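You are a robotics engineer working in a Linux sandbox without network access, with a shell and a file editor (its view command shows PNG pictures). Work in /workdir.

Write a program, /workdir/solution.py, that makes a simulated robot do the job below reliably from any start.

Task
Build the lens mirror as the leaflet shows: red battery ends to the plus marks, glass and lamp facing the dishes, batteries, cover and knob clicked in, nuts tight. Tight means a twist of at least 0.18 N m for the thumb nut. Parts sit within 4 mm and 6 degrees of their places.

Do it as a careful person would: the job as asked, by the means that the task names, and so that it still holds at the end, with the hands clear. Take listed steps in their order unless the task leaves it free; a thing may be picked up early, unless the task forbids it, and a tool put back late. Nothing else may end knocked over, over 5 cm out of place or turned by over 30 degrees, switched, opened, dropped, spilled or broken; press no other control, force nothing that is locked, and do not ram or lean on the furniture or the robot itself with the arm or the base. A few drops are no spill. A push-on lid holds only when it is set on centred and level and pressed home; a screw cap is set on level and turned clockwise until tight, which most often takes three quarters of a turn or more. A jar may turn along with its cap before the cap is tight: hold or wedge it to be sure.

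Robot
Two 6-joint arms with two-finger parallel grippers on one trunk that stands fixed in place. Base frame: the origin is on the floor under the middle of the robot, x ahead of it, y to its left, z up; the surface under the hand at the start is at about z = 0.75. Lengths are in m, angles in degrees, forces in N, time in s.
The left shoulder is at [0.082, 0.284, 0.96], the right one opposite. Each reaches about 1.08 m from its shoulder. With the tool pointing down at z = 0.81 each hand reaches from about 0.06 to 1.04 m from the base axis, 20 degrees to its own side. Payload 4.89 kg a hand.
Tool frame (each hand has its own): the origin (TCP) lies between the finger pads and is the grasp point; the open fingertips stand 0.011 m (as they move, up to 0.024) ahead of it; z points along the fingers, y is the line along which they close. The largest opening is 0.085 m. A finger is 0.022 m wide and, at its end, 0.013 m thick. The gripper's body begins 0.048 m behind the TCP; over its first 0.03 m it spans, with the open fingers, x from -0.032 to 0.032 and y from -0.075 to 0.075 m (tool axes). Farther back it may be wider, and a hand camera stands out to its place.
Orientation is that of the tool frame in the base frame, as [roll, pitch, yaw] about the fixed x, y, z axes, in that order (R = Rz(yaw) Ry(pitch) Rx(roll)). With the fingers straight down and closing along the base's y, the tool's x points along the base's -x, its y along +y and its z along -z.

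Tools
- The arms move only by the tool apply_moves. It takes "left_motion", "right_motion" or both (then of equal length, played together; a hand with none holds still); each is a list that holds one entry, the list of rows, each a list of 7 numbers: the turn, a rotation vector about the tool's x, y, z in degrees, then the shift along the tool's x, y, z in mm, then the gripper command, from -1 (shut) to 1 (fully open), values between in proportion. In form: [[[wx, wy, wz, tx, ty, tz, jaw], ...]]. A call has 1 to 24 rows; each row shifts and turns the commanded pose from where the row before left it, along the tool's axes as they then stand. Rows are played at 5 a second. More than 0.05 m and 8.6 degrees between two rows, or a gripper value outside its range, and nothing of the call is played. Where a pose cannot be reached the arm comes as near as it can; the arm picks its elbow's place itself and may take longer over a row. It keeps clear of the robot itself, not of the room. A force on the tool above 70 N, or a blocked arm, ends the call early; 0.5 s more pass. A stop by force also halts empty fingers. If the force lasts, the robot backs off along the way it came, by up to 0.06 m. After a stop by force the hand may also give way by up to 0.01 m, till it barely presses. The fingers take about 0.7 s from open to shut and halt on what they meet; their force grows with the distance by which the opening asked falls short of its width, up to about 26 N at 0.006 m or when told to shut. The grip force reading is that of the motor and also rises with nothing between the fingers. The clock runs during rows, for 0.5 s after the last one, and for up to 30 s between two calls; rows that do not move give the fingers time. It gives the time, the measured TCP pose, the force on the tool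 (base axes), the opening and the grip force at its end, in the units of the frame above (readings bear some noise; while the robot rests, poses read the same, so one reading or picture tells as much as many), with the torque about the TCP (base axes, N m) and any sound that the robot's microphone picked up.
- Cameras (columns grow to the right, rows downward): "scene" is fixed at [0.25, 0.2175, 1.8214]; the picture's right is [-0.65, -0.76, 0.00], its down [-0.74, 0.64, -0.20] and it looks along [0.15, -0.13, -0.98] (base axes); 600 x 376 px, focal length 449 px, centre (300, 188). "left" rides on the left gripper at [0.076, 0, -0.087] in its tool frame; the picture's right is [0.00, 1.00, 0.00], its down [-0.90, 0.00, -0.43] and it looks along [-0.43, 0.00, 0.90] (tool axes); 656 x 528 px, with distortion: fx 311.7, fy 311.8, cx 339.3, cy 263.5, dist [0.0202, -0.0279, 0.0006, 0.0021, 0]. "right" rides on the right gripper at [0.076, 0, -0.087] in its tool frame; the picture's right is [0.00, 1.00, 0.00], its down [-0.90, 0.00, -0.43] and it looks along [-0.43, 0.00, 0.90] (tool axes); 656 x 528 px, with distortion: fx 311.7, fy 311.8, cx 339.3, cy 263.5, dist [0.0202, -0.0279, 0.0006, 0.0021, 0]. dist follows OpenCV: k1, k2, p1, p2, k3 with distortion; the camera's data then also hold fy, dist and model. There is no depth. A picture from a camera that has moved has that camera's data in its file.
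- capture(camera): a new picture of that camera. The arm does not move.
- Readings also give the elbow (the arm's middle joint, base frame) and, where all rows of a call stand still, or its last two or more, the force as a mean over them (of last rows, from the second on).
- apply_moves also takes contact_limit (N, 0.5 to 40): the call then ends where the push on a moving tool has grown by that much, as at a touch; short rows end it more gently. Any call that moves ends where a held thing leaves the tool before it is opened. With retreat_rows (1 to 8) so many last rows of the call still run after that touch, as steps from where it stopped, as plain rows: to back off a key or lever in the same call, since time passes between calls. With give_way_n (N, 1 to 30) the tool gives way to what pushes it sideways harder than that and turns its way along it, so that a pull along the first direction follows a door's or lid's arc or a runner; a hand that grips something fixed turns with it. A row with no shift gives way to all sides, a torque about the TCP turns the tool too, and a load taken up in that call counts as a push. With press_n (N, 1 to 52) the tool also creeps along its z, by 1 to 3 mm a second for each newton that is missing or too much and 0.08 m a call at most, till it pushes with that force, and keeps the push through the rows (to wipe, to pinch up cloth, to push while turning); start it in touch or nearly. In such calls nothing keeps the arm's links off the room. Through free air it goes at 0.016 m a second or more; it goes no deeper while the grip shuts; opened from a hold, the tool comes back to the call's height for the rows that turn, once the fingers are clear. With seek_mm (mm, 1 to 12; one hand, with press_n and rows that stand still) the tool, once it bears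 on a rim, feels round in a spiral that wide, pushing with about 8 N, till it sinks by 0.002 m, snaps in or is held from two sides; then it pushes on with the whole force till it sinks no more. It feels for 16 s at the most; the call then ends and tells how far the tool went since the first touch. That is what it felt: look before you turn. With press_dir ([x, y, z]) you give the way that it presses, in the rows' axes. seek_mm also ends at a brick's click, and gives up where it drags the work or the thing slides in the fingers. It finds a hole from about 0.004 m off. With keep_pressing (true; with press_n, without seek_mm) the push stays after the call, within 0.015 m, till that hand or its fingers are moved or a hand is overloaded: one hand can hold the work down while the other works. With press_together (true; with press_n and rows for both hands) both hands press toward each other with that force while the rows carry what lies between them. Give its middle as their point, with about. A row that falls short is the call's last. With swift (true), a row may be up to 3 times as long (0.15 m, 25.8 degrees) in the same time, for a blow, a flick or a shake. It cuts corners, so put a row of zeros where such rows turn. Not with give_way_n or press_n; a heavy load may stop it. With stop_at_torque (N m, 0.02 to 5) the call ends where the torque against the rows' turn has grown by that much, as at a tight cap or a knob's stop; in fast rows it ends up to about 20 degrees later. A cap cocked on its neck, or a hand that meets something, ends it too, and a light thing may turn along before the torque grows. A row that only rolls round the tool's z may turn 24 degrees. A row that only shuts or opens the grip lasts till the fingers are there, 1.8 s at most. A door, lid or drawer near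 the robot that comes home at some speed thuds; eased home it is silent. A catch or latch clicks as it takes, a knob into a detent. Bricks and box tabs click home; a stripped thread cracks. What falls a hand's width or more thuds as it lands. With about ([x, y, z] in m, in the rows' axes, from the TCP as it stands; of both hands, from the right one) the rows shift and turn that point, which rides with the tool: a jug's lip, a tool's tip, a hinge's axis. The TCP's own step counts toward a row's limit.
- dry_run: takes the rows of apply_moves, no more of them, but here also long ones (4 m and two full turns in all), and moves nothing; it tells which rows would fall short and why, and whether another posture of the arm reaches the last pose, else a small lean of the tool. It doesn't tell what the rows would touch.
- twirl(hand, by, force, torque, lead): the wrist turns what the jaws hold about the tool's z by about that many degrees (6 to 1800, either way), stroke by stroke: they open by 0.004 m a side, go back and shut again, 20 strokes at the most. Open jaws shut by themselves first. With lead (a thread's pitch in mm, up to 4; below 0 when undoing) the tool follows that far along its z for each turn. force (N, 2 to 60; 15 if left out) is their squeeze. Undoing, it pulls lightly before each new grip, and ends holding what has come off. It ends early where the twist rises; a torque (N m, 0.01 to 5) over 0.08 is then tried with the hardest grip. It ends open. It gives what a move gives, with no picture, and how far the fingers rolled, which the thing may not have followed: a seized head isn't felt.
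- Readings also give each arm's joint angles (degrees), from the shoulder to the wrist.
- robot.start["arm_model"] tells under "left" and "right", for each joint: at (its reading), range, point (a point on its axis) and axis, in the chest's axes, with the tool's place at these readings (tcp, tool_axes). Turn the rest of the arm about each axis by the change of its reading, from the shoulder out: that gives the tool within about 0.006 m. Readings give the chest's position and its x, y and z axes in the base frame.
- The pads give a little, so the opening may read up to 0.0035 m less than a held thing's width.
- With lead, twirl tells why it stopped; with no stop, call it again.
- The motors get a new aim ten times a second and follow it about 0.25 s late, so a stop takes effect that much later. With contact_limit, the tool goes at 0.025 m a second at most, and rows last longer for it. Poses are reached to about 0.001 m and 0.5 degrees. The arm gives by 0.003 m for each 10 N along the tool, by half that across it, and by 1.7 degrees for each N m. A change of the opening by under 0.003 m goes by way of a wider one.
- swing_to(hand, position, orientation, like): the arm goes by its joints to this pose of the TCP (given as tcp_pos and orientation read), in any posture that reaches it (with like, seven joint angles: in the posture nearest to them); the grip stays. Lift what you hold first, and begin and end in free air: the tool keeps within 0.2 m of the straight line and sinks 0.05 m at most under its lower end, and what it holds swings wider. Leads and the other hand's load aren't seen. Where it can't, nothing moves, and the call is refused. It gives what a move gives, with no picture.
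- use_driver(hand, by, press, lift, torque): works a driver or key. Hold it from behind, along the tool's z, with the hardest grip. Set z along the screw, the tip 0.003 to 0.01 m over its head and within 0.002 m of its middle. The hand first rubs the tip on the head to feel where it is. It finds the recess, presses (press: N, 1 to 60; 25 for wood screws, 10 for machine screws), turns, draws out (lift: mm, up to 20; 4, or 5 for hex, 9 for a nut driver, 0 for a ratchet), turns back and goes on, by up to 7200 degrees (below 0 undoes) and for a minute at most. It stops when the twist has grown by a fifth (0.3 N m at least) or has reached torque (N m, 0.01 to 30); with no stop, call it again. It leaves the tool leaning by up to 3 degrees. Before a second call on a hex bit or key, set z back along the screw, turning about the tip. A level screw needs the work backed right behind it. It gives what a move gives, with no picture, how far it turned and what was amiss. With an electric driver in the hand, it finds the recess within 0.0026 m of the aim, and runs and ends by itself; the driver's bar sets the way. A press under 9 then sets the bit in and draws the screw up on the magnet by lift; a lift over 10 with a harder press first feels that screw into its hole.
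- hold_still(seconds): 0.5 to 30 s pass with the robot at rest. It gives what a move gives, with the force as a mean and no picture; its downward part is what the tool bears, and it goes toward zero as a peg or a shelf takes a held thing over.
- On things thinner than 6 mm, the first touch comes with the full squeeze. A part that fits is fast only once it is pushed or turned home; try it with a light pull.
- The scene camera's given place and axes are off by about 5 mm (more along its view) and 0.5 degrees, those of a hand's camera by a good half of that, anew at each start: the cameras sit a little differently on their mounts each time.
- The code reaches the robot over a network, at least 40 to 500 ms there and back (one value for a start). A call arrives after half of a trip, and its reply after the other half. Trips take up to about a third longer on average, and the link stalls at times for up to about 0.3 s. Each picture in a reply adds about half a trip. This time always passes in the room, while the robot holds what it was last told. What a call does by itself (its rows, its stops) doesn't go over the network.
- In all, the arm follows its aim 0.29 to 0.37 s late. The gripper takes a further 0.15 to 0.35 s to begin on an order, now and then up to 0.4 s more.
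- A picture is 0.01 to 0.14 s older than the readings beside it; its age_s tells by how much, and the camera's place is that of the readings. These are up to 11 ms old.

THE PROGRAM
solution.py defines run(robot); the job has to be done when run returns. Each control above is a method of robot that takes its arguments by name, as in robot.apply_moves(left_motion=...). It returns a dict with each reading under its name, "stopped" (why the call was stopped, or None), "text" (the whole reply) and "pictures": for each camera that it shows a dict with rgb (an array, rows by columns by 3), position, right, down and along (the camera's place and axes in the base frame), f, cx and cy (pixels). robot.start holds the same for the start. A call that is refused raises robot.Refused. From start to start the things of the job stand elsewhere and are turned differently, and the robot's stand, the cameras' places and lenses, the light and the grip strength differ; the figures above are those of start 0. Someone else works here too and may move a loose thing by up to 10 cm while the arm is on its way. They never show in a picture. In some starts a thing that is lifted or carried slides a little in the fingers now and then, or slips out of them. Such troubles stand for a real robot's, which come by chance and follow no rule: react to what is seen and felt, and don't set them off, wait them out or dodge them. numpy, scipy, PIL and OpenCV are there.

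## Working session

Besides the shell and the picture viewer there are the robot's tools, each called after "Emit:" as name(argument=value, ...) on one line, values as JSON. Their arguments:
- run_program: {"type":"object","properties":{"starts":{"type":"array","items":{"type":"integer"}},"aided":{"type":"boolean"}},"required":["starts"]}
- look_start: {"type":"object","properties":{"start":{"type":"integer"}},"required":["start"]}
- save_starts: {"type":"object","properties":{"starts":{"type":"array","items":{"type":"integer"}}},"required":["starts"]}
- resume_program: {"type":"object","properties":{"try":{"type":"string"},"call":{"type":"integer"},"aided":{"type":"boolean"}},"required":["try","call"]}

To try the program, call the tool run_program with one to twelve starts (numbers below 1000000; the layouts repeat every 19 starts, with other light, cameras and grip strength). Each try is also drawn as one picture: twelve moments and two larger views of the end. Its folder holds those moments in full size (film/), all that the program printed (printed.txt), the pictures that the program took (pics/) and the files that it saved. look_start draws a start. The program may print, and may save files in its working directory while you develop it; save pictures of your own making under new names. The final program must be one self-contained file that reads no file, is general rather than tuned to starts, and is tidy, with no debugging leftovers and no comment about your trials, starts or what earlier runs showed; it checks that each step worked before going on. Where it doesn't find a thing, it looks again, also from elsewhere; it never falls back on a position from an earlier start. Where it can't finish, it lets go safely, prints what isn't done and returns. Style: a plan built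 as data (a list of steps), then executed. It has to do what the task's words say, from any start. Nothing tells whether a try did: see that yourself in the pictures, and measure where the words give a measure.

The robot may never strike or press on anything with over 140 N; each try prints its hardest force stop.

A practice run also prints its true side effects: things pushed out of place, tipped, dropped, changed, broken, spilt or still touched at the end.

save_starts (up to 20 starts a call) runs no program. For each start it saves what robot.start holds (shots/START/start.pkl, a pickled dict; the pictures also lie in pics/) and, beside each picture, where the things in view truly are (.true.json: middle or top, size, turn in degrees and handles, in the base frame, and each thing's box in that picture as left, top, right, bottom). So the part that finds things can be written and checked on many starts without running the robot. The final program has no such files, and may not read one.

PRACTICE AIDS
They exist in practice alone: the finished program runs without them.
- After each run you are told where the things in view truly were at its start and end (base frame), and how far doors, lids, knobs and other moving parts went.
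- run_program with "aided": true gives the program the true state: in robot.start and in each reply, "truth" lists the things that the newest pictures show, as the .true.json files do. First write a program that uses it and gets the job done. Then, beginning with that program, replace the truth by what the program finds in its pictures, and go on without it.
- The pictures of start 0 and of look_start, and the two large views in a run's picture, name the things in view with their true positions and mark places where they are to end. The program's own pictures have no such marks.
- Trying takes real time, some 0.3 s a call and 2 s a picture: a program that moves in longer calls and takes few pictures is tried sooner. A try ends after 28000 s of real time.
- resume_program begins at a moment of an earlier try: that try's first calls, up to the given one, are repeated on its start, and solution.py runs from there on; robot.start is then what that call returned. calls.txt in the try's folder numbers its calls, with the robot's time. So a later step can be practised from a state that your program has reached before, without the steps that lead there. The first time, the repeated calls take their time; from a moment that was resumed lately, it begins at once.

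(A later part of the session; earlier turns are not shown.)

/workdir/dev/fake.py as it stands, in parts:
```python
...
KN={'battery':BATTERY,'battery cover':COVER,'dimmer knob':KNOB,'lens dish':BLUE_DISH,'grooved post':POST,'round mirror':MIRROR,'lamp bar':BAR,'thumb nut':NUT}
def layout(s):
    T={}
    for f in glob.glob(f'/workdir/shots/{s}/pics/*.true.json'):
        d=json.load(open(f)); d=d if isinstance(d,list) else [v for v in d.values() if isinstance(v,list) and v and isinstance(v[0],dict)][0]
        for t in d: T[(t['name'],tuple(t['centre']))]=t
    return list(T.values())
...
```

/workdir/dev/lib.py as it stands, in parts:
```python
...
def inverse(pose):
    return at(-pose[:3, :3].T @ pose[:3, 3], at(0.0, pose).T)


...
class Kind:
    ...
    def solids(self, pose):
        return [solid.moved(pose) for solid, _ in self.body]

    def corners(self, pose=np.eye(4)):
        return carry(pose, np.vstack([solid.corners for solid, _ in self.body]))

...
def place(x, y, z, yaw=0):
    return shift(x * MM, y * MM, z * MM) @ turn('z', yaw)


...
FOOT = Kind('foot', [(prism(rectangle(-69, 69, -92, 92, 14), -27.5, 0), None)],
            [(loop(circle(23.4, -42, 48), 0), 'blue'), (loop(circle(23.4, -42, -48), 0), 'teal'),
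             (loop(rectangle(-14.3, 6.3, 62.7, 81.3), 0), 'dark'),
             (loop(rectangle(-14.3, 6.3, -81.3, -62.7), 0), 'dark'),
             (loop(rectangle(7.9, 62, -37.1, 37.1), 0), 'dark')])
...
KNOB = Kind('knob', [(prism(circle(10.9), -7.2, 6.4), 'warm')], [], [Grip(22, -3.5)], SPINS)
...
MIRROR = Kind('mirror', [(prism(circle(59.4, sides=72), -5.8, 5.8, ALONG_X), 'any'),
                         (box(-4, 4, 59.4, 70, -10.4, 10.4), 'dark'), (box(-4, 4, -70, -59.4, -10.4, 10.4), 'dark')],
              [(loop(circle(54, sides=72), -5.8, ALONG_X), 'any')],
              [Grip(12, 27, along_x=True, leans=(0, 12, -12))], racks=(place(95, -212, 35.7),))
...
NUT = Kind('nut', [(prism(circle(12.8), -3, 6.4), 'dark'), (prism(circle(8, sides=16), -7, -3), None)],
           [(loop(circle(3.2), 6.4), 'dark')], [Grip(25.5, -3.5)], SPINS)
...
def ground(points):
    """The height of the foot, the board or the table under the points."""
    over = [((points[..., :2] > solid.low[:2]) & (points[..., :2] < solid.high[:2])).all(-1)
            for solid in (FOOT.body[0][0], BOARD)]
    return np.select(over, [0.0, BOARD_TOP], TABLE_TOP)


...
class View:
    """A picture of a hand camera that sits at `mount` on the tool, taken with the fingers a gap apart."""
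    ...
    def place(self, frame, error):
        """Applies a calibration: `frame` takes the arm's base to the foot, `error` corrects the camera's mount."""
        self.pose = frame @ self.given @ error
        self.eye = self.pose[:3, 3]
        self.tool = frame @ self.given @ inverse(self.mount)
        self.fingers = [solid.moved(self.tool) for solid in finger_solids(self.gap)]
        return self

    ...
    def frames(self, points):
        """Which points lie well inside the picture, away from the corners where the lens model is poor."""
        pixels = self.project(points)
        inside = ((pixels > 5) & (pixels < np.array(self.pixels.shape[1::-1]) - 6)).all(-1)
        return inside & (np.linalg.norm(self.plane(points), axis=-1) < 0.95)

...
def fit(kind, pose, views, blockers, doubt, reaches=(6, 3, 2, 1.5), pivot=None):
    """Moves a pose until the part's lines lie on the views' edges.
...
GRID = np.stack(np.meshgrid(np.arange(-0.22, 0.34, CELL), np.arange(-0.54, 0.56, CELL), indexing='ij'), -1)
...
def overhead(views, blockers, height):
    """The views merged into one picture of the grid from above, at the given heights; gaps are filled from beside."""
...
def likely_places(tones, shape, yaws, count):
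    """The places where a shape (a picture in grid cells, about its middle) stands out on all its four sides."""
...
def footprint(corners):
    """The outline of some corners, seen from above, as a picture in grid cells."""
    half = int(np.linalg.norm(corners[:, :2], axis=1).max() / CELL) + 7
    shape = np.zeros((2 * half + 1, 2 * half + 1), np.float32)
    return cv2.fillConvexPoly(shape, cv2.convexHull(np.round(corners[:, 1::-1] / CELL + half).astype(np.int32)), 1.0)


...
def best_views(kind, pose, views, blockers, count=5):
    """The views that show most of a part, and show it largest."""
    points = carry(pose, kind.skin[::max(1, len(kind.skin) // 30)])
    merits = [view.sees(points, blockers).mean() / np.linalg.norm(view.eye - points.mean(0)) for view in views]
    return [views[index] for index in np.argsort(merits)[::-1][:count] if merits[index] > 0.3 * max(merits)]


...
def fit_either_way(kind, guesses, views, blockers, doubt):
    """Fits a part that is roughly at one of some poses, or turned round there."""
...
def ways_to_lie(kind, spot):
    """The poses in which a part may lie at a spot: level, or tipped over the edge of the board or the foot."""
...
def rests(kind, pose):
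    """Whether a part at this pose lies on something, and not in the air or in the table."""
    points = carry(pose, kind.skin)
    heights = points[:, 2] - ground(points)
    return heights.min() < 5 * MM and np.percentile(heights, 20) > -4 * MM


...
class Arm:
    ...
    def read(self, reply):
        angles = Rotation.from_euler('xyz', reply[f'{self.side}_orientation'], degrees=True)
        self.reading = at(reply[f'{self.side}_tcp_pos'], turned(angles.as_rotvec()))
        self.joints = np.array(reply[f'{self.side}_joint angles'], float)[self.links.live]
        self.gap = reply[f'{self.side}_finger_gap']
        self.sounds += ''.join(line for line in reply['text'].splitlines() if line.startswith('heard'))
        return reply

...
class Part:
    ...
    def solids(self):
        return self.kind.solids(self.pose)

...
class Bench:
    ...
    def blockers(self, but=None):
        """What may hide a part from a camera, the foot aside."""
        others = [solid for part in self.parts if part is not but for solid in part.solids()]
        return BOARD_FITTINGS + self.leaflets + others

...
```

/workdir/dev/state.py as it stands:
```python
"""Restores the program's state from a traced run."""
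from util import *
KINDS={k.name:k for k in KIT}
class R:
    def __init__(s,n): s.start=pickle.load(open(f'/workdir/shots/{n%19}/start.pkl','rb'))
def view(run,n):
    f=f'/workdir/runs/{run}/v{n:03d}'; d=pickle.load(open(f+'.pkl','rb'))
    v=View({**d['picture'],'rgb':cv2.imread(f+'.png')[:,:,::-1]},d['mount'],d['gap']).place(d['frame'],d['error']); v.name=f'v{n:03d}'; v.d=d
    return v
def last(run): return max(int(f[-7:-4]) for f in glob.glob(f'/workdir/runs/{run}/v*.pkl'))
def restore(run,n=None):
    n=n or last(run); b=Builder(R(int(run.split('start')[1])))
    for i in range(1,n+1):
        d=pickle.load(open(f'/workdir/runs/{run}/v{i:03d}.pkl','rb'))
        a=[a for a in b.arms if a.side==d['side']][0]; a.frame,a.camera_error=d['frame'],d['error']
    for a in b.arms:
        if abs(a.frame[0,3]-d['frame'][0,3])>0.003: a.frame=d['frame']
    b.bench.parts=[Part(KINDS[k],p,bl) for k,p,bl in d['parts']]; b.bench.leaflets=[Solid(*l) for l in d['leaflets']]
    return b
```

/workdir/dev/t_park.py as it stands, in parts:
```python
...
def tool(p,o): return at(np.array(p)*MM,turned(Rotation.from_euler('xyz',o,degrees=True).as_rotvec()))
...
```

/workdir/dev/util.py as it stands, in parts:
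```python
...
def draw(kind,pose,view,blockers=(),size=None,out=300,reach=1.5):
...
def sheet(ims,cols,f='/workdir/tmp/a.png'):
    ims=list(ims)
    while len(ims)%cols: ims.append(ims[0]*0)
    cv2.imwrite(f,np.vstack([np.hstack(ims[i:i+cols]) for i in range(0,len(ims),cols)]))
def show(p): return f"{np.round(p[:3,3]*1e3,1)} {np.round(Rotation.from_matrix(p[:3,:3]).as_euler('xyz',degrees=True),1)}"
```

```bash
cd /workdir/dev; cat > t_miss.py <<'E'
from state import *
run=sys.argv[1]; kind=KINDS[sys.argv[2]]; spot=place(float(sys.argv[3]),float(sys.argv[4]),0)
n=int([l for l in open(f'/workdir/runs/{run}/trace.txt').read().split('STOCK')[0].split('\n') if 'pic v' in l][-1].split('pic v')[1][:3])
b=restore(run,n+1); V=[view(run,i) for i in range(1,n+1)]
for v in V:
    a=[a for a in b.arms if a.side==v.d['side']][0]; v.place(a.frame,a.camera_error)
bl=b.bench.blockers()
P=ways_to_lie(kind,spot)[0]
solid,tone=kind.body[0]; bottom=kind.corners()[:,2].min()
pic=overhead(V,bl,ground(GRID)+(solid.low[2]+solid.high[2])/2-bottom)
L=likely_places(View.tone(pic,tone),footprint(solid.corners),[0],12); print([np.round(p[:2,3]*1e3).tolist() for p in L])
f=fit_either_way(kind,ways_to_lie(kind,spot),V,bl+FOOT.solids(np.eye(4)),(5,5,3,15,15,8)); print(f and (show(f.pose),f.seen,f.matched,f.share,rests(kind,f.pose)))
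ims=[draw(kind,f.pose if f else P,v,bl,size=30,out=200) for v in V if v.frames(P[None,:3,3])[0]]
sheet(ims,6,'/workdir/tmp/b.png'); b_=cv2.imread('/workdir/tmp/b.png')
o=cv2.resize(np.clip(pic[::-1,::-1,::-1]*190,0,255).astype(np.uint8),None,fx=1200/550,fy=1200/550)
cv2.imwrite('/workdir/tmp/a.png',np.vstack([o[:,:1200],b_]))
E
python t_miss.py 011_start18 knob 154 -226; cp ../tmp/a.png ../tmp/c.png;  python t_miss.py 011_start18 nut 220 60
```

```text
[[154.0, -226.0], [-60.0, -466.0], [50.0, -482.0], [-60.0, -524.0], [-64.0, 480.0], [-72.0, 558.0], [-68.0, 530.0], [-100.0, 558.0], [-28.0, 488.0], [-32.0, 558.0], [-100.0, 484.0], [-102.0, 514.0]]
None
[[218.0, 56.0], [260.0, -540.0], [148.0, -212.0], [262.0, 58.0], [-182.0, 320.0], [236.0, -520.0], [308.0, -260.0], [-182.0, 244.0], [116.0, -462.0], [156.0, 188.0], [234.0, -242.0], [-142.0, 168.0]]
None
```

View /workdir/tmp/c.png

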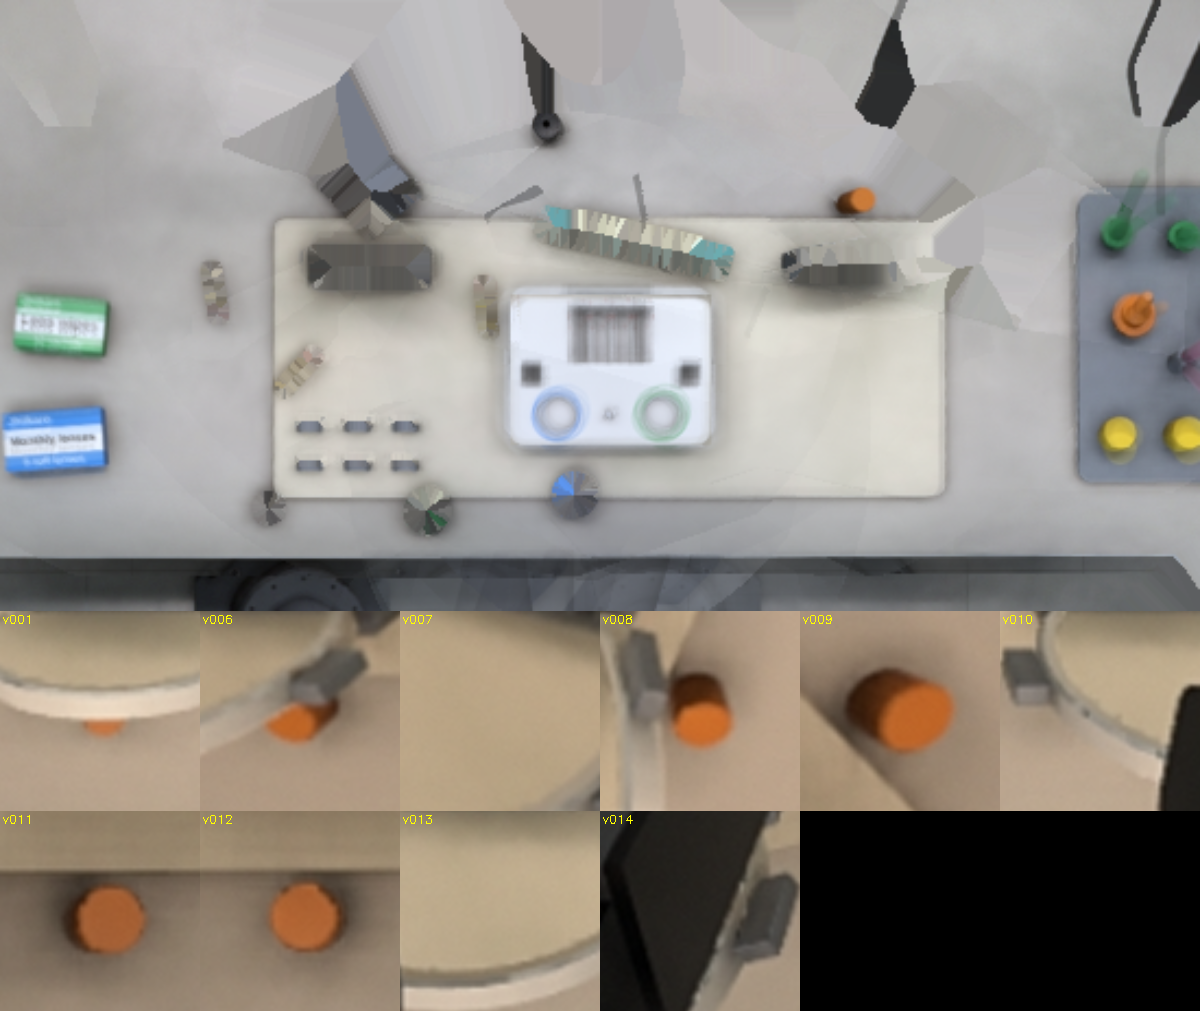

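View /workdir/tmp/b.png

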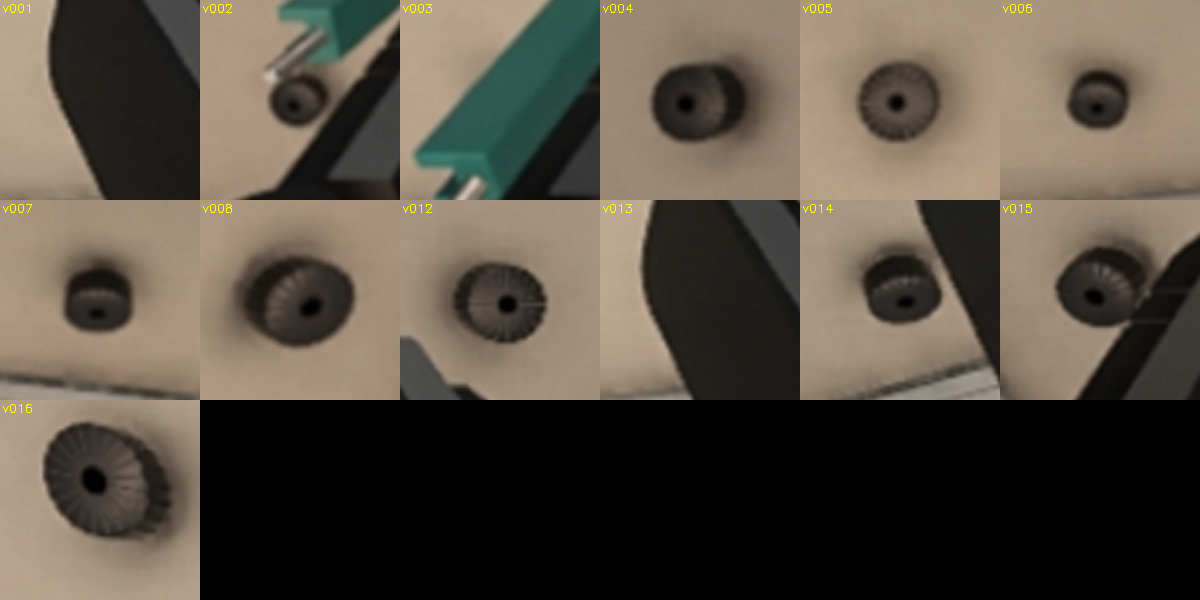

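```bash
cd /workdir/dev; grep -h "LEAF" ../runs/011*/trace.txt | cut -c1-250; cat > t_x.py <<'E'
from state import *
run='011_start18'; V=[view(run,i) for i in range(1,17)]; b=restore(run,17)
for v in V:
    a=[a for a in b.arms if a.side==v.d['side']][0]; v.place(a.frame,a.camera_error)
print([t for v in V for t in v.d['truth'] if 'leaf' in t['name']][:1], V[5].d['foot'])
for kind,xy in((KNOB,(154,-226)),(NUT,(218,56))):
    P=ways_to_lie(kind,place(*xy,0))[0]; bl=b.bench.blockers()+FOOT.solids(np.eye(4))
    W=best_views(kind,P,V,bl); print([v.name for v in W])
    if W:
        f=fit(kind,P,W,bl,(5,5,3,15,15,8),(8,5,4,3)); print(show(f.pose),f.seen,f.matched)
print([(p.kind.name,show(p.pose)) for p in b.bench.parts])
E
python t_x.py
```

```text
[64 98] LEAF [([0.179, -0.363, -0.041], [0.382, 0.125, 0.247])]
[58 89] LEAF [([0.235, -0.364, -0.041], [0.423, 0.246, 0.247])]
[58 92] LEAF [([0.22, -0.403, -0.04], [0.428, 0.152, 0.247])]
[58 96] LEAF [([0.183, -0.201, -0.041], [0.458, 0.315, 0.247])]
[61 100] LEAF [([0.24, -0.163, -0.041], [0.495, 0.339, 0.247]), ([0.039, -0.399, -0.039], [0.322, 0.352, 0.246])]
[61 88] LEAF [([0.205, -0.306, -0.041], [0.459, 0.222, 0.247])]
[74 126] LEAF [([0.185, -0.388, -0.041], [0.486, 0.142, 0.247])]
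[{'name': 'mirror leaflet', 'centre': [0.853, -0.048, 0.883], 'size': [0.42, 0.193, 0.265], 'yaw': -82.0, 'tilt': 0, 'foot_top_z': [0.75, 1.015]}] [ 0.4734 -0.1206  0.7835]
['v012', 'v011', 'v009']
[ 155.9 -223.6  -31.4] [ 3.4  1.4 -0.3] [27 28 35] [17 17 34]
['v016', 'v005', 'v008', 'v012', 'v007']
[222.9  56.9 -30.4] [0.6 0.7 0.6] [52 38 45 31 34] [42 14  2  5 34]
[('post', '[ 95.  185.  -23.5] [0. 0. 0.]'), ('post', '[ 95.  255.  -23.5] [0. 0. 0.]'), ('mirror', '[  95.  -212.    35.7] [0. 0. 0.]')]
```

```bash
cd /workdir/dev; grep "LEAF" ../runs/011*/trace.txt | cut -c1-60; cat > t_x.py <<'E'
from fake import *
import collections
C=collections.defaultdict(list)
for n in range(19):
    T=layout(n); F=[np.array(t['centre'])+([0.0004,0.0004,0.0085] if t['name']=='mirror foot' else [0.0004-0.01,0.0004,0.0175]) for t in T if t['name'] in('mirror foot','mirror board')]
    if not F:
        P=[np.array(t['centre']) for t in T if t['name']=='round mirror']; F=[P[0]-[0.095,-0.212,0.0357]]
    for t in T:
        if t['name'] not in KN: C[t['name']].append((n,np.round((np.array(t['centre'])-F[0])*1e3).astype(int).tolist(),t['size'],t['yaw']))
for k,v in C.items():
    print(k,len(v),v[0][2], 'x',min(a[1][0] for a in v),max(a[1][0] for a in v),'y',min(a[1][1] for a in v),max(a[1][1] for a in v))
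    if 'leaf' in k or 'card' in k: print([(a[0],a[1][:2],a[3]) for a in v])
E
python t_x.py
```

```text
../runs/011_start11/trace.txt:[64 98] LEAF [([0.179, -0.363,
../runs/011_start12/trace.txt:[58 89] LEAF [([0.235, -0.364,
../runs/011_start14/trace.txt:[58 92] LEAF [([0.22, -0.403, 
../runs/011_start17/trace.txt:[58 96] LEAF [([0.183, -0.201,
../runs/011_start18/trace.txt:[61 100] LEAF [([0.24, -0.163,
../runs/011_start7/trace.txt:[61 88] LEAF [([0.205, -0.306, 
../runs/011_start8/trace.txt:[74 126] LEAF [([0.185, -0.388,
mirror leaflet 10 [0.42, 0.193, 0.265] x 294 390 y -135 91
[(0, [384, -38], -95.0), (1, [369, 47], -81.0), (2, [390, 91], -89.0), (3, [336, 28], -95.0), (5, [327, -116], -90.0), (6, [367, 10], -99.0), (8, [349, -124], -105.0), (10, [340, -74], -87.0), (11, [294, -135], -93.0), (15, [388, 55], -86.0)]
mirror foot 11 [0.184, 0.138, 0.037] x 0 0 y 0 0
mirror board 7 [0.616, 0.256, 0.032] x 10 10 y 0 0
wipes box 9 [0.08, 0.048, 0.016] x 40 40 y 501 501
long peg 13 [0.028, 0.028, 0.075] x 120 120 y -524 -464
short peg 3 [0.038, 0.038, 0.045] x 45 45 y -479 -479
lens box 2 [0.088, 0.052, 0.018] x -65 -65 y 506 506
bottle brush 2 [0.019, 0.019, 0.112] x 5 5 y -524 -524
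```

```bash
cd /workdir; awk '/STEP left post/{p=1} /TROUBLE.*mirror/{print; exit} p' runs/011_start17/trace.txt | grep -v "apply 3  " | sed -n '20,80p' | cut -c1-290
```

```text
[440 842]    pic v066 left drift 1.07
[440 842]   FIT post ['v066'] 1.5 [89] [77] 0.87 [-4.3,69.0,2.8] [-0.8,0.2,-0.1] moved [0.2,-1.2,-0.0] [-0.4,-0.1,-0.0] est-true [0.4, -0.2, -1.2] tilt 1 yaw -90.0
[440 842]   FIT post ['v066'] 8 [89] [76] 0.85 [-4.3,68.9,2.4] [-0.7,0.2,-0.1] moved [0.2,-1.3,-0.5] [-0.3,-0.1,-0.0] est-true [0.4, -0.5, -1.7] tilt 1 yaw -90.0
[440 842]   HOLD [0.5,-0.2,154.7] [179.9,0.4,89.9] frame [523.4,-121.8,783.1] [0.0,0.0,-0.1]
[445 848]    pic v067 left drift 0.98
[445 848]   FIT post ['v067'] 1.5 [90] [79] 0.88 [-3.9,72.8,2.2] [0.6,0.0,0.4] moved [-0.0,0.9,-0.0] [0.4,0.0,0.0] est-true [-0.5, 0.2, -1.8] tilt 0 yaw -90.0
[445 848]   FIT post ['v067'] 8 [88] [78] 0.89 [-3.9,72.7,1.5] [0.9,-0.0,0.4] moved [0.0,0.7,-0.8] [0.6,-0.0,-0.0] est-true [-0.4, -0.3, -2.5] tilt 0 yaw -90.0
[445 848]   HOLD [0.6,-0.1,154.8] [179.9,0.7,89.9] frame [523.4,-121.8,783.1] [0.0,0.0,-0.1]
[450 857]    . l apply 11 {'contact_limit': 2.5} [-3.0, 72.8, 153.2] [-179.8, 1.1, 89.7] f [0.2, -0.8, 0.2] tz 0.0 gap 0.0198 ['stopped in row 9 (left hand): TOUCH']
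[451 859]    . l apply 6 {'press_n': 8} [-3.1, 72.6, 135.5] [-179.8, 1.1, 89.7] f [0.0, 0.6, -0.5] tz 0.03 gap 0.0198 
[451 859]   height 0.72
[451 859]   height 0.72
[453 862]    . l apply 1  [-3.7, 71.3, 135.4] [-180.0, 0.6, 89.7] f [0.8, 0.5, 0.1] tz 0.02 gap 0.025 
[454 866]    . l apply 16 {'contact_limit': 15} [-3.6, 72.2, 207.4] [-180.0, 0.6, 89.7] f [-1.1, -0.4, -0.5] tz 0.02 gap 0.025 
[456 868]    . l apply 5  [-3.8, 72.1, 297.4] [179.7, 0.2, 89.7] f [-0.2, 0.1, -1.4] tz 0.01 gap 0.0259 
[457 870]    . l apply 1  [-3.7, 72.2, 297.3] [179.7, -0.1, 89.8] f [-1.0, 0.1, 0.3] tz 0.0 gap 0.0854 
[458 870]    pic v068 left drift 1.01
[460 875]    . l apply 19  [67.8, -1.4, 297.3] [-179.8, 0.3, 0.0] f [-0.3, -0.3, -0.4] tz -0.02 gap 0.0854 
[461 875]    pic v069 left drift 1.56
[461 875]   FIT post ['v068', 'v069'] 0.3 [55, 98] [44, 73] 0.76 [-4.5,71.8,-20.5] [-0.1,0.3,0.0] moved [0.1,0.1,-1.1] [-0.2,0.2,0.1] est-true [0.3, 0.3, -0.5] tilt 0 yaw -90.0
[461 875]   FIT post ['v068', 'v069'] 0.3 [112, 97] [109, 73] 0.87 [-3.8,-71.5,-20.9] [-0.4,-0.0,179.5] moved [0.0,-0.1,-0.7] [0.2,0.0,0.5] est-true [-0.3, 0.3, -0.9] tilt 0 yaw 90.0
[461 875] STEP mirror
[462 878]    . r apply 1  [-101.0, -439.9, 317.4] [-179.9, 0.3, -179.8] f [-0.8, -0.3, -0.7] tz -0.03 gap 0.0238 
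[464 884]    . l apply 24  [-84.1, 591.8, 314.0] [-179.8, 0.5, 156.7] f [0.5, -0.7, 0.6] tz -0.01 gap 0.0854 
[465 885]    . l apply 4  [-106.3, 681.5, 312.9] [-179.8, 0.4, -179.7] f [0.2, -0.7, 0.1] tz 0.03 gap 0.0854 
[467 891]    . r apply 24  [96.1, -214.7, 131.6] [179.5, 1.6, -90.5] f [0.1, -0.6, 0.3] tz -0.04 gap 0.0238 
[468 892]    . r apply 1  [96.0, -214.7, 131.7] [179.5, 1.6, -90.5] f [0.7, -0.2, 0.2] tz -0.01 gap 0.0238 
[468 892]  GRASP right True part [94.7,-212.0,35.0] [1.7,0.4,-0.0] hold [-0.0,-0.0,51.1] [-180.0,0.0,-90.0] 0.024 0.3
[469 892]    pic v070 right drift 0.82
[469 892]   FIT mirror ['v070'] 2 [167] [160] 0.96 [95.1,-211.7,35.8] [-1.1,0.3,0.3] moved [0.4,0.3,0.8] [-2.8,-0.1,0.3] est-true [0.5, 0.7, 0.3] tilt 0 yaw -90.0
[470 894]    . r apply 5  [95.7, -210.3, 126.9] [179.7, -1.0, -89.5] f [-0.2, 1.2, 0.0] tz 0.01 gap 0.0238 
[474 902]    . r apply 11 {'contact_limit': 6} [96.8, -211.0, 87.2] [179.7, -1.0, -90.0] f [0.1, 0.4, -0.1] tz -0.01 gap 0.0238 
[479 909]    . r apply 1  [95.4, -210.9, 87.1] [-179.9, -1.1, -89.5] f [0.1, 0.5, -0.1] tz -0.01 gap 0.0118 
[480 911]    . r apply 7 {'contact_limit': 15} [95.1, -210.8, 117.4] [-179.8, -1.1, -89.5] f [0.0, 0.5, -2.1] tz 0.0 gap 0.0118 
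[482 917]    . r apply 22  [-2.9, -0.4, 221.7] [179.9, -0.4, -90.1] f [-0.7, 0.6, -2.2] tz 0.0 gap 0.0118 
[483 917]    pic v071 right drift 0.93
[483 917]   FIT mirror ['v071'] 1.5 [135] [92] 0.68 [-3.1,0.5,170.2] [-1.2,0.1,-0.5] moved [-0.1,0.2,0.0] [-0.7,-0.0,-0.5] est-true [0.3, 1.9, -0.3] tilt 1 yaw -90.0
[483 917]   FIT mirror ['v071'] 8 [143] [115] 0.8 [-3.1,-1.3,171.7] [-6.0,-0.1,-0.4] moved [-0.1,-1.6,1.5] [-5.5,-0.2,-0.4] est-true [0.3, 0.1, 1.2] tilt 1 yaw -90.0
[483 917]   HOLD [0.3,-3.4,49.7] [179.9,5.5,-89.5] frame [522.9,-120.9,783.6] [-0.0,0.0,-0.1]
[484 920]    . r apply 5  [-3.0, -3.0, 206.2] [179.6, 5.5, -90.1] f [0.5, -0.3, -1.8] tz 0.01 gap 0.0118 
[488 924]    pic v072 right drift 0.79
[488 924]   FIT mirror ['v072'] 1.5 [138] [110] 0.8 [-3.3,-0.1,156.1] [-0.3,0.0,-0.2] moved [0.0,-0.0,-0.0] [-0.1,-0.1,0.1] est-true [0.1, -0.7, 0.6] tilt 7 yaw -90.0
[488 924]   FIT mirror ['v072'] 8 [137] [115] 0.84 [-3.2,0.5,155.8] [4.4,0.0,-0.2] moved [0.0,0.5,-0.4] [4.6,-0.1,0.1] est-true [0.2, -0.1, 0.3] tilt 7 yaw -90.0
[488 924]   HOLD [0.3,-3.4,49.8] [179.8,5.6,-89.7] frame [522.9,-120.9,783.6] [-0.0,0.0,-0.1]
[493 934]    . r apply 11 {'contact_limit': 2.5} [-4.0, -4.5, 197.4] [179.8, 5.5, -90.0] f [0.5, 0.0, -1.5] tz 0.0 gap 0.0118 
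[493 934]   height 72.36
[494 939]    . r apply 24 {'contact_limit': 4} [-4.2, -3.9, 151.3] [179.8, 5.5, -90.0] f [0.0, -0.2, -1.2] tz 0.02 gap 0.0118 
[495 942]    . r apply 15 {'contact_limit': 4} [-4.1, -3.8, 134.1] [179.8, 5.5, -90.1] f [0.4, 0.6, -1.6] tz 0.0 gap 0.0118 ['stopped in row 12 (right hand): TOUCH']
[495 942]   height 9.06
[496 944]    . r apply 6 {'press_n': 5} [-3.9, -4.5, 130.1] [179.9, 5.3, -90.0] f [0.0, 0.4, 2.3] tz 0.01 gap 0.0118 
[496 944]   height 5.05
[496 944]   height 5.05
[497 949]    . r apply 21 {'contact_limit': 15} [-3.9, -5.5, 207.0] [-180.0, 5.7, -90.0] f [0.1, -0.1, -1.2] tz 0.02 gap 0.0118 
[502 955]    pic v073 right drift 0.91
[502 955]   FIT mirror ['v073'] 1.5 [136] [113] 0.83 [-3.8,-1.3,156.0] [-1.4,0.0,-0.0] moved [0.0,-0.9,-0.1] [-1.1,-0.0,0.1] est-true [0.6, 0.1, 0.5] tilt 3 yaw -90.0
[502 955]   FIT mirror ['v073'] 8 [133] [109] 0.82 [-3.8,-1.7,156.1] [1.6,0.0,-0.0] moved [0.0,-1.4,-0.0] [1.9,-0.0,0.1] est-true [0.6, -0.3, 0.6] tilt 3 yaw -90.0
[502 955]   HOLD [0.4,-3.6,49.8] [179.7,6.7,-89.8] frame [522.9,-120.9,783.6] [-0.0,0.0,-0.1]
[507 965]    . r apply 11 {'contact_limit': 2.5} [-3.1, -4.6, 197.7] [179.7, 6.8, -89.9] f [0.6, 0.2, -1.5] tz 0.0 gap 0.0118 
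[507 965]   height 72.59
[508 970]    . r apply 24 {'contact_limit': 4} [-3.8, -4.0, 151.8] [179.7, 6.8, -89.9] f [0.3, 0.5, -1.7] tz 0.04 gap 0.0118 
[509 974]    . r apply 15 {'contact_limit': 4} [-3.7, -3.6, 130.9] [179.7, 6.8, -89.9] f [-0.1, 0.0, -2.2] tz 0.0 gap 0.0118 ['stopped in row 14 (right hand): TOUCH']
```

```bash
cd /workdir/dev; cat > t_x.py <<'E'
from state import *
run='011_start17'; ims=[]
for n in (70,71,72):
    v=view(run,n); b=restore(run,n); part=[p for p in b.bench.parts if p.kind is MIRROR][0]
    pose=v.tool@inverse(v.d['held'][1]) if v.d['held'] else part.pose
    ims.append(draw(MIRROR,pose,v,b.bench.blockers(part),out=520))
sheet(ims,3)
E
python t_x.py
```

```text
(no output)
```

View /workdir/tmp/a.png

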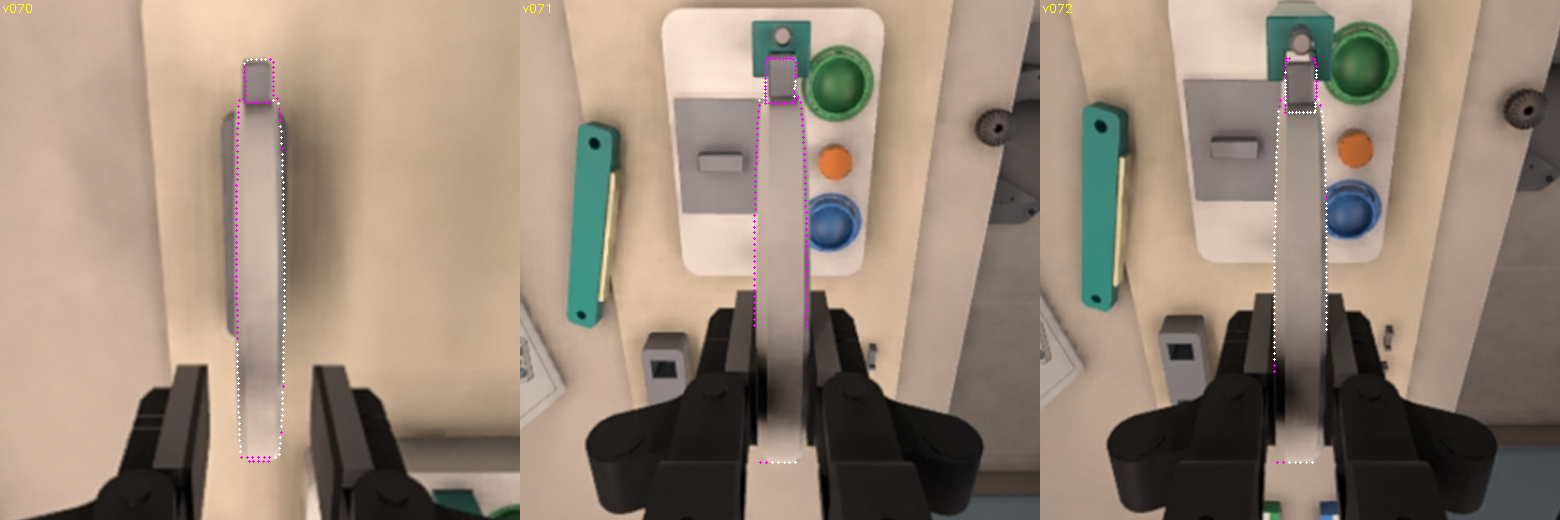

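```bash
cd /workdir; awk '/STEP right nut/{p=1} p' runs/011_start17/trace.txt | grep -v "apply 3  " | grep -v "apply 4  " | grep -E "FIT|twirl|STEP|TIGHT|height|press_n|TOUCH" | grep -v "\] 8 \[" | cut -c1-300; grep -B4 "STEP right nut" runs/011_start17/trace.txt | cut -c1-250
```

```text
[639 1210] STEP right nut
[643 1228]   FIT nut ['v092'] 2 [79] [73] 0.92 [-160.8,-16.8,-26.3] [0.1,-1.2,0.0] moved [-0.2,-0.1,0.1] [0.0,-0.3,0.1] est-true [0.6, 0.6, -0.1] tilt 0 yaw 103.0
[657 1252]   FIT nut ['v093'] 1.5 [75] [68] 0.91 [-3.2,-76.8,191.9] [-0.0,-0.4,0.3] moved [-0.4,0.4,0.0] [0.0,-0.1,-0.0] est-true [0.2, 0.6, 0.1] tilt 1 yaw 104.0
[662 1259]   FIT nut ['v094'] 1.5 [76] [59] 0.78 [-2.6,-78.0,177.0] [0.1,-0.5,-0.3] moved [-0.0,0.2,0.0] [-0.0,-0.1,-0.0] est-true [-0.2, 0.4, -0.8] tilt 1 yaw 104.0
[667 1267]    . l apply 11 {'contact_limit': 2.5} [-1.8, -77.5, 195.1] [-179.9, -0.2, -0.3] f [-0.4, 0.1, 0.5] tz 0.01 gap 0.0251 ['stopped in row 7 (left hand): TOUCH']
[668 1269]    . l apply 6 {'press_n': 5} [-1.9, -77.3, 195.0] [-179.9, -0.3, -0.3] f [-0.6, -0.3, 4.2] tz -0.04 gap 0.0251 
[668 1269]   height 5.22
[669 1286]    . l apply 6 {'press_n': 5, 'seek_mm': 3} [-1.2, -78.7, 189.3] [-178.7, -0.1, -0.2] f [0.5, 1.7, 4.8] tz 0.01 gap 0.0251 ['the left tool went since the first touch: [0.0007, -0.0013, -0.0057]']
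[669 1286]   height -0.46
[675 1347]    . l twirl 0 {'hand': 'left', 'by': 720, 'lead': 1.0, 'torque': 0.28} [-3.4, -76.5, 187.8] [-179.5, 0.6, 0.1] f [0.2, -0.8, 0.6] tz 0.03 gap 0.0383 ['fingers rolled: 720.0', 'strokes: 5']
[677 1401]    . l twirl 0 {'hand': 'left', 'by': 720, 'lead': 1.0, 'torque': 0.28} [-3.3, -75.1, 184.6] [-180.0, 0.8, 0.4] f [-0.1, -0.3, 0.3] tz 0.04 gap 0.0383 ['fingers rolled: 720.0', 'strokes: 5']
[682 1459]    . l twirl 0 {'hand': 'left', 'by': 720, 'lead': 1.0, 'torque': 0.28} [-2.9, -76.2, 183.6] [-179.5, 0.3, 0.3] f [0.1, -0.6, -0.3] tz 0.0 gap 0.0383 ['fingers rolled: 720.0', 'strokes: 5']
[685 1485]    . l twirl 0 {'hand': 'left', 'by': 720, 'lead': 1.0, 'torque': 0.28} [-2.9, -76.1, 183.4] [-179.9, 0.0, 157.0] f [0.1, -0.3, -0.6] tz 0.0 gap 0.0383 ['fingers rolled: 8.0', 'strokes: 2', 'stopped: the twist at the wrist rose to the torque asked for']
[694 1500]   FIT nut ['v095', 'v096'] 2 [50, 46] [38, 37] 0.78 [-3.1,-76.6,162.8] [0.4,0.0,0.0] moved [-0.3,-0.2,-0.4] [0.4,0.0,0.0] est-true [0.3, 0.8, -1.0] tilt 0 yaw 84.0
[694 1500]   FIT post ['v095', 'v096'] 0.3 [48, 36] [27, 35] 0.74 [-4.5,71.8,-20.8] [-0.0,-1.5,0.6] moved [-0.0,0.0,-0.0] [-0.1,-2.0,-0.1] est-true [-0.5, 0.3, -1.8] tilt 2 yaw -90.0
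[694 1500]   FIT post ['v095', 'v096'] 0.3 [39, 42] [29, 37] 0.81 [-3.6,-71.6,-21.0] [-0.4,-0.3,179.7] moved [0.0,-0.0,-0.0] [0.1,0.1,0.2] est-true [0.3, 0.2, -1.0] tilt 0 yaw 90.0
[694 1500] STEP left nut
[698 1510]   FIT nut ['v097'] 2 [78] [74] 0.95 [23.8,220.9,-20.5] [0.2,-0.5,0.6] moved [-0.3,0.0,0.0] [0.9,-0.9,0.1] est-true [0.2, 0.3, -0.3] tilt 0 yaw 62.0
[712 1534]   FIT nut ['v098'] 1.5 [76] [63] 0.83 [-9.3,75.5,191.2] [-0.1,-0.2,-12.2] moved [-0.1,0.4,-0.1] [0.2,-0.2,0.0] est-true [0.1, -0.1, -0.6] tilt 1 yaw 49.0
[717 1541]   FIT nut ['v099'] 1.5 [76] [51] 0.67 [-8.9,74.9,176.2] [0.0,-0.3,-12.2] moved [-0.1,0.1,-0.0] [0.1,-0.1,0.0] est-true [-0.5, 0.3, -0.6] tilt 1 yaw 49.0
[722 1551]    . l apply 11 {'contact_limit': 2.5} [-9.0, 74.9, 189.4] [179.9, 0.2, 32.7] f [0.5, 1.1, 0.2] tz 0.0 gap 0.0252 ['stopped in row 11 (left hand): TOUCH']
[723 1553]    . l apply 6 {'press_n': 5} [-9.3, 75.0, 189.3] [179.8, 0.1, 32.7] f [0.1, 0.1, 3.9] tz -0.02 gap 0.0252 
[723 1553]   height 0.33
[723 1553]   height 0.33
[728 1612]    . l twirl 0 {'hand': 'left', 'by': 720, 'lead': 1.0, 'torque': 0.28} [-6.8, 76.0, 188.4] [-179.2, 0.1, 32.9] f [0.0, 0.1, -0.2] tz -0.01 gap 0.0381 ['fingers rolled: 720.0', 'strokes: 5']
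[733 1671]    . l twirl 0 {'hand': 'left', 'by': 720, 'lead': 1.0, 'torque': 0.28} [-7.1, 75.8, 186.2] [179.9, -0.3, 33.1] f [-0.4, -0.2, 0.0] tz 0.01 gap 0.0381 ['fingers rolled: 720.0', 'strokes: 5']
[738 1730]    . l twirl 0 {'hand': 'left', 'by': 720, 'lead': 1.0, 'torque': 0.28} [-6.9, 75.1, 184.4] [-179.3, -0.8, 33.2] f [-0.5, -0.4, 0.0] tz 0.02 gap 0.0381 ['fingers rolled: 720.0', 'strokes: 5']
[742 1747]    . l twirl 0 {'hand': 'left', 'by': 720, 'lead': 1.0, 'torque': 0.28} [-9.2, 74.2, 183.9] [180.0, -0.1, 18.8] f [0.4, -0.2, 0.4] tz -0.03 gap 0.0387 ['fingers rolled: 0.0', 'strokes: 2', 'stopped: the twist at the wrist rose to the torque asked for']
[760 1778] TIGHT [(-1.2, 0.18), (-2.8, 0.15), (-4.0, 0.15), (-5.7, 0.18), (-7.2, 0.19), (-8.5, 0.15), (-10.4, 0.15), (-11.7, 0.16), (-13.0, 0.19), (-14.9, 0.13), (-16.2, 0.15), (-17.5, 0.18)]
[770 1794]   FIT nut ['v100', 'v101'] 2 [50, 52] [33, 43] 0.75 [-3.8,75.4,163.1] [-0.0,0.0,-0.0] moved [5.5,-0.5,-0.5] [-0.0,0.0,-0.0] est-true [-0.4, 0.8, -0.7] tilt 0 yaw 28.0
[770 1794]   FIT post ['v100', 'v101'] 0.3 [43, 36] [33, 35] 0.86 [-4.5,71.8,-20.8] [0.1,-0.2,0.6] moved [0.0,-0.0,-0.0] [0.2,1.3,0.1] est-true [-0.4, 1.0, -0.8] tilt 0 yaw -92.0
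[770 1794]   FIT post ['v100', 'v101'] 0.3 [44, 37] [33, 32] 0.8 [-3.7,-71.7,-21.0] [-0.4,0.0,179.7] moved [-0.0,-0.1,-0.0] [0.0,-0.4,-0.1] est-true [0.7, 0.1, -1.0] tilt 0 yaw 88.0
[639 1210]    pic v091 left drift 1.59
[639 1210]   FIT lamp bar ['v090', 'v091'] 2 [197, 203] [170, 171] 0.85 [-3.2,-0.9,148.6] [-0.2,1.0,0.2] moved [0.6,-0.4,-0.9] [-0.2,1.3,0.0] est-true [0.3, 0.5, -0.9] tilt 0 yaw -90.0
[639 1210]   FIT post ['v090', 'v091'] 0.3 [20, 44] [18, 33] 0.8 [-4.5,71.8,-20.7] [0.1,0.5,0.7] moved [0.0,0.0,-0.0] [0.2,0.2,0.1] est-true [0.8, 0.0, -0.7] tilt 0 yaw -90.0
[639 1210]   FIT post ['v090', 'v091'] 0.3 [0, 45] [0, 34] 0.76 [-3.7,-71.5,-21.0] [-0.3,-0.3,179.5] moved [0.0,-0.0,-0.0] [0.0,0.2,-0.1] est-true [1.1, 0.4, -1.0] tilt 0 yaw 90.0
[639 1210] STEP right nut
```

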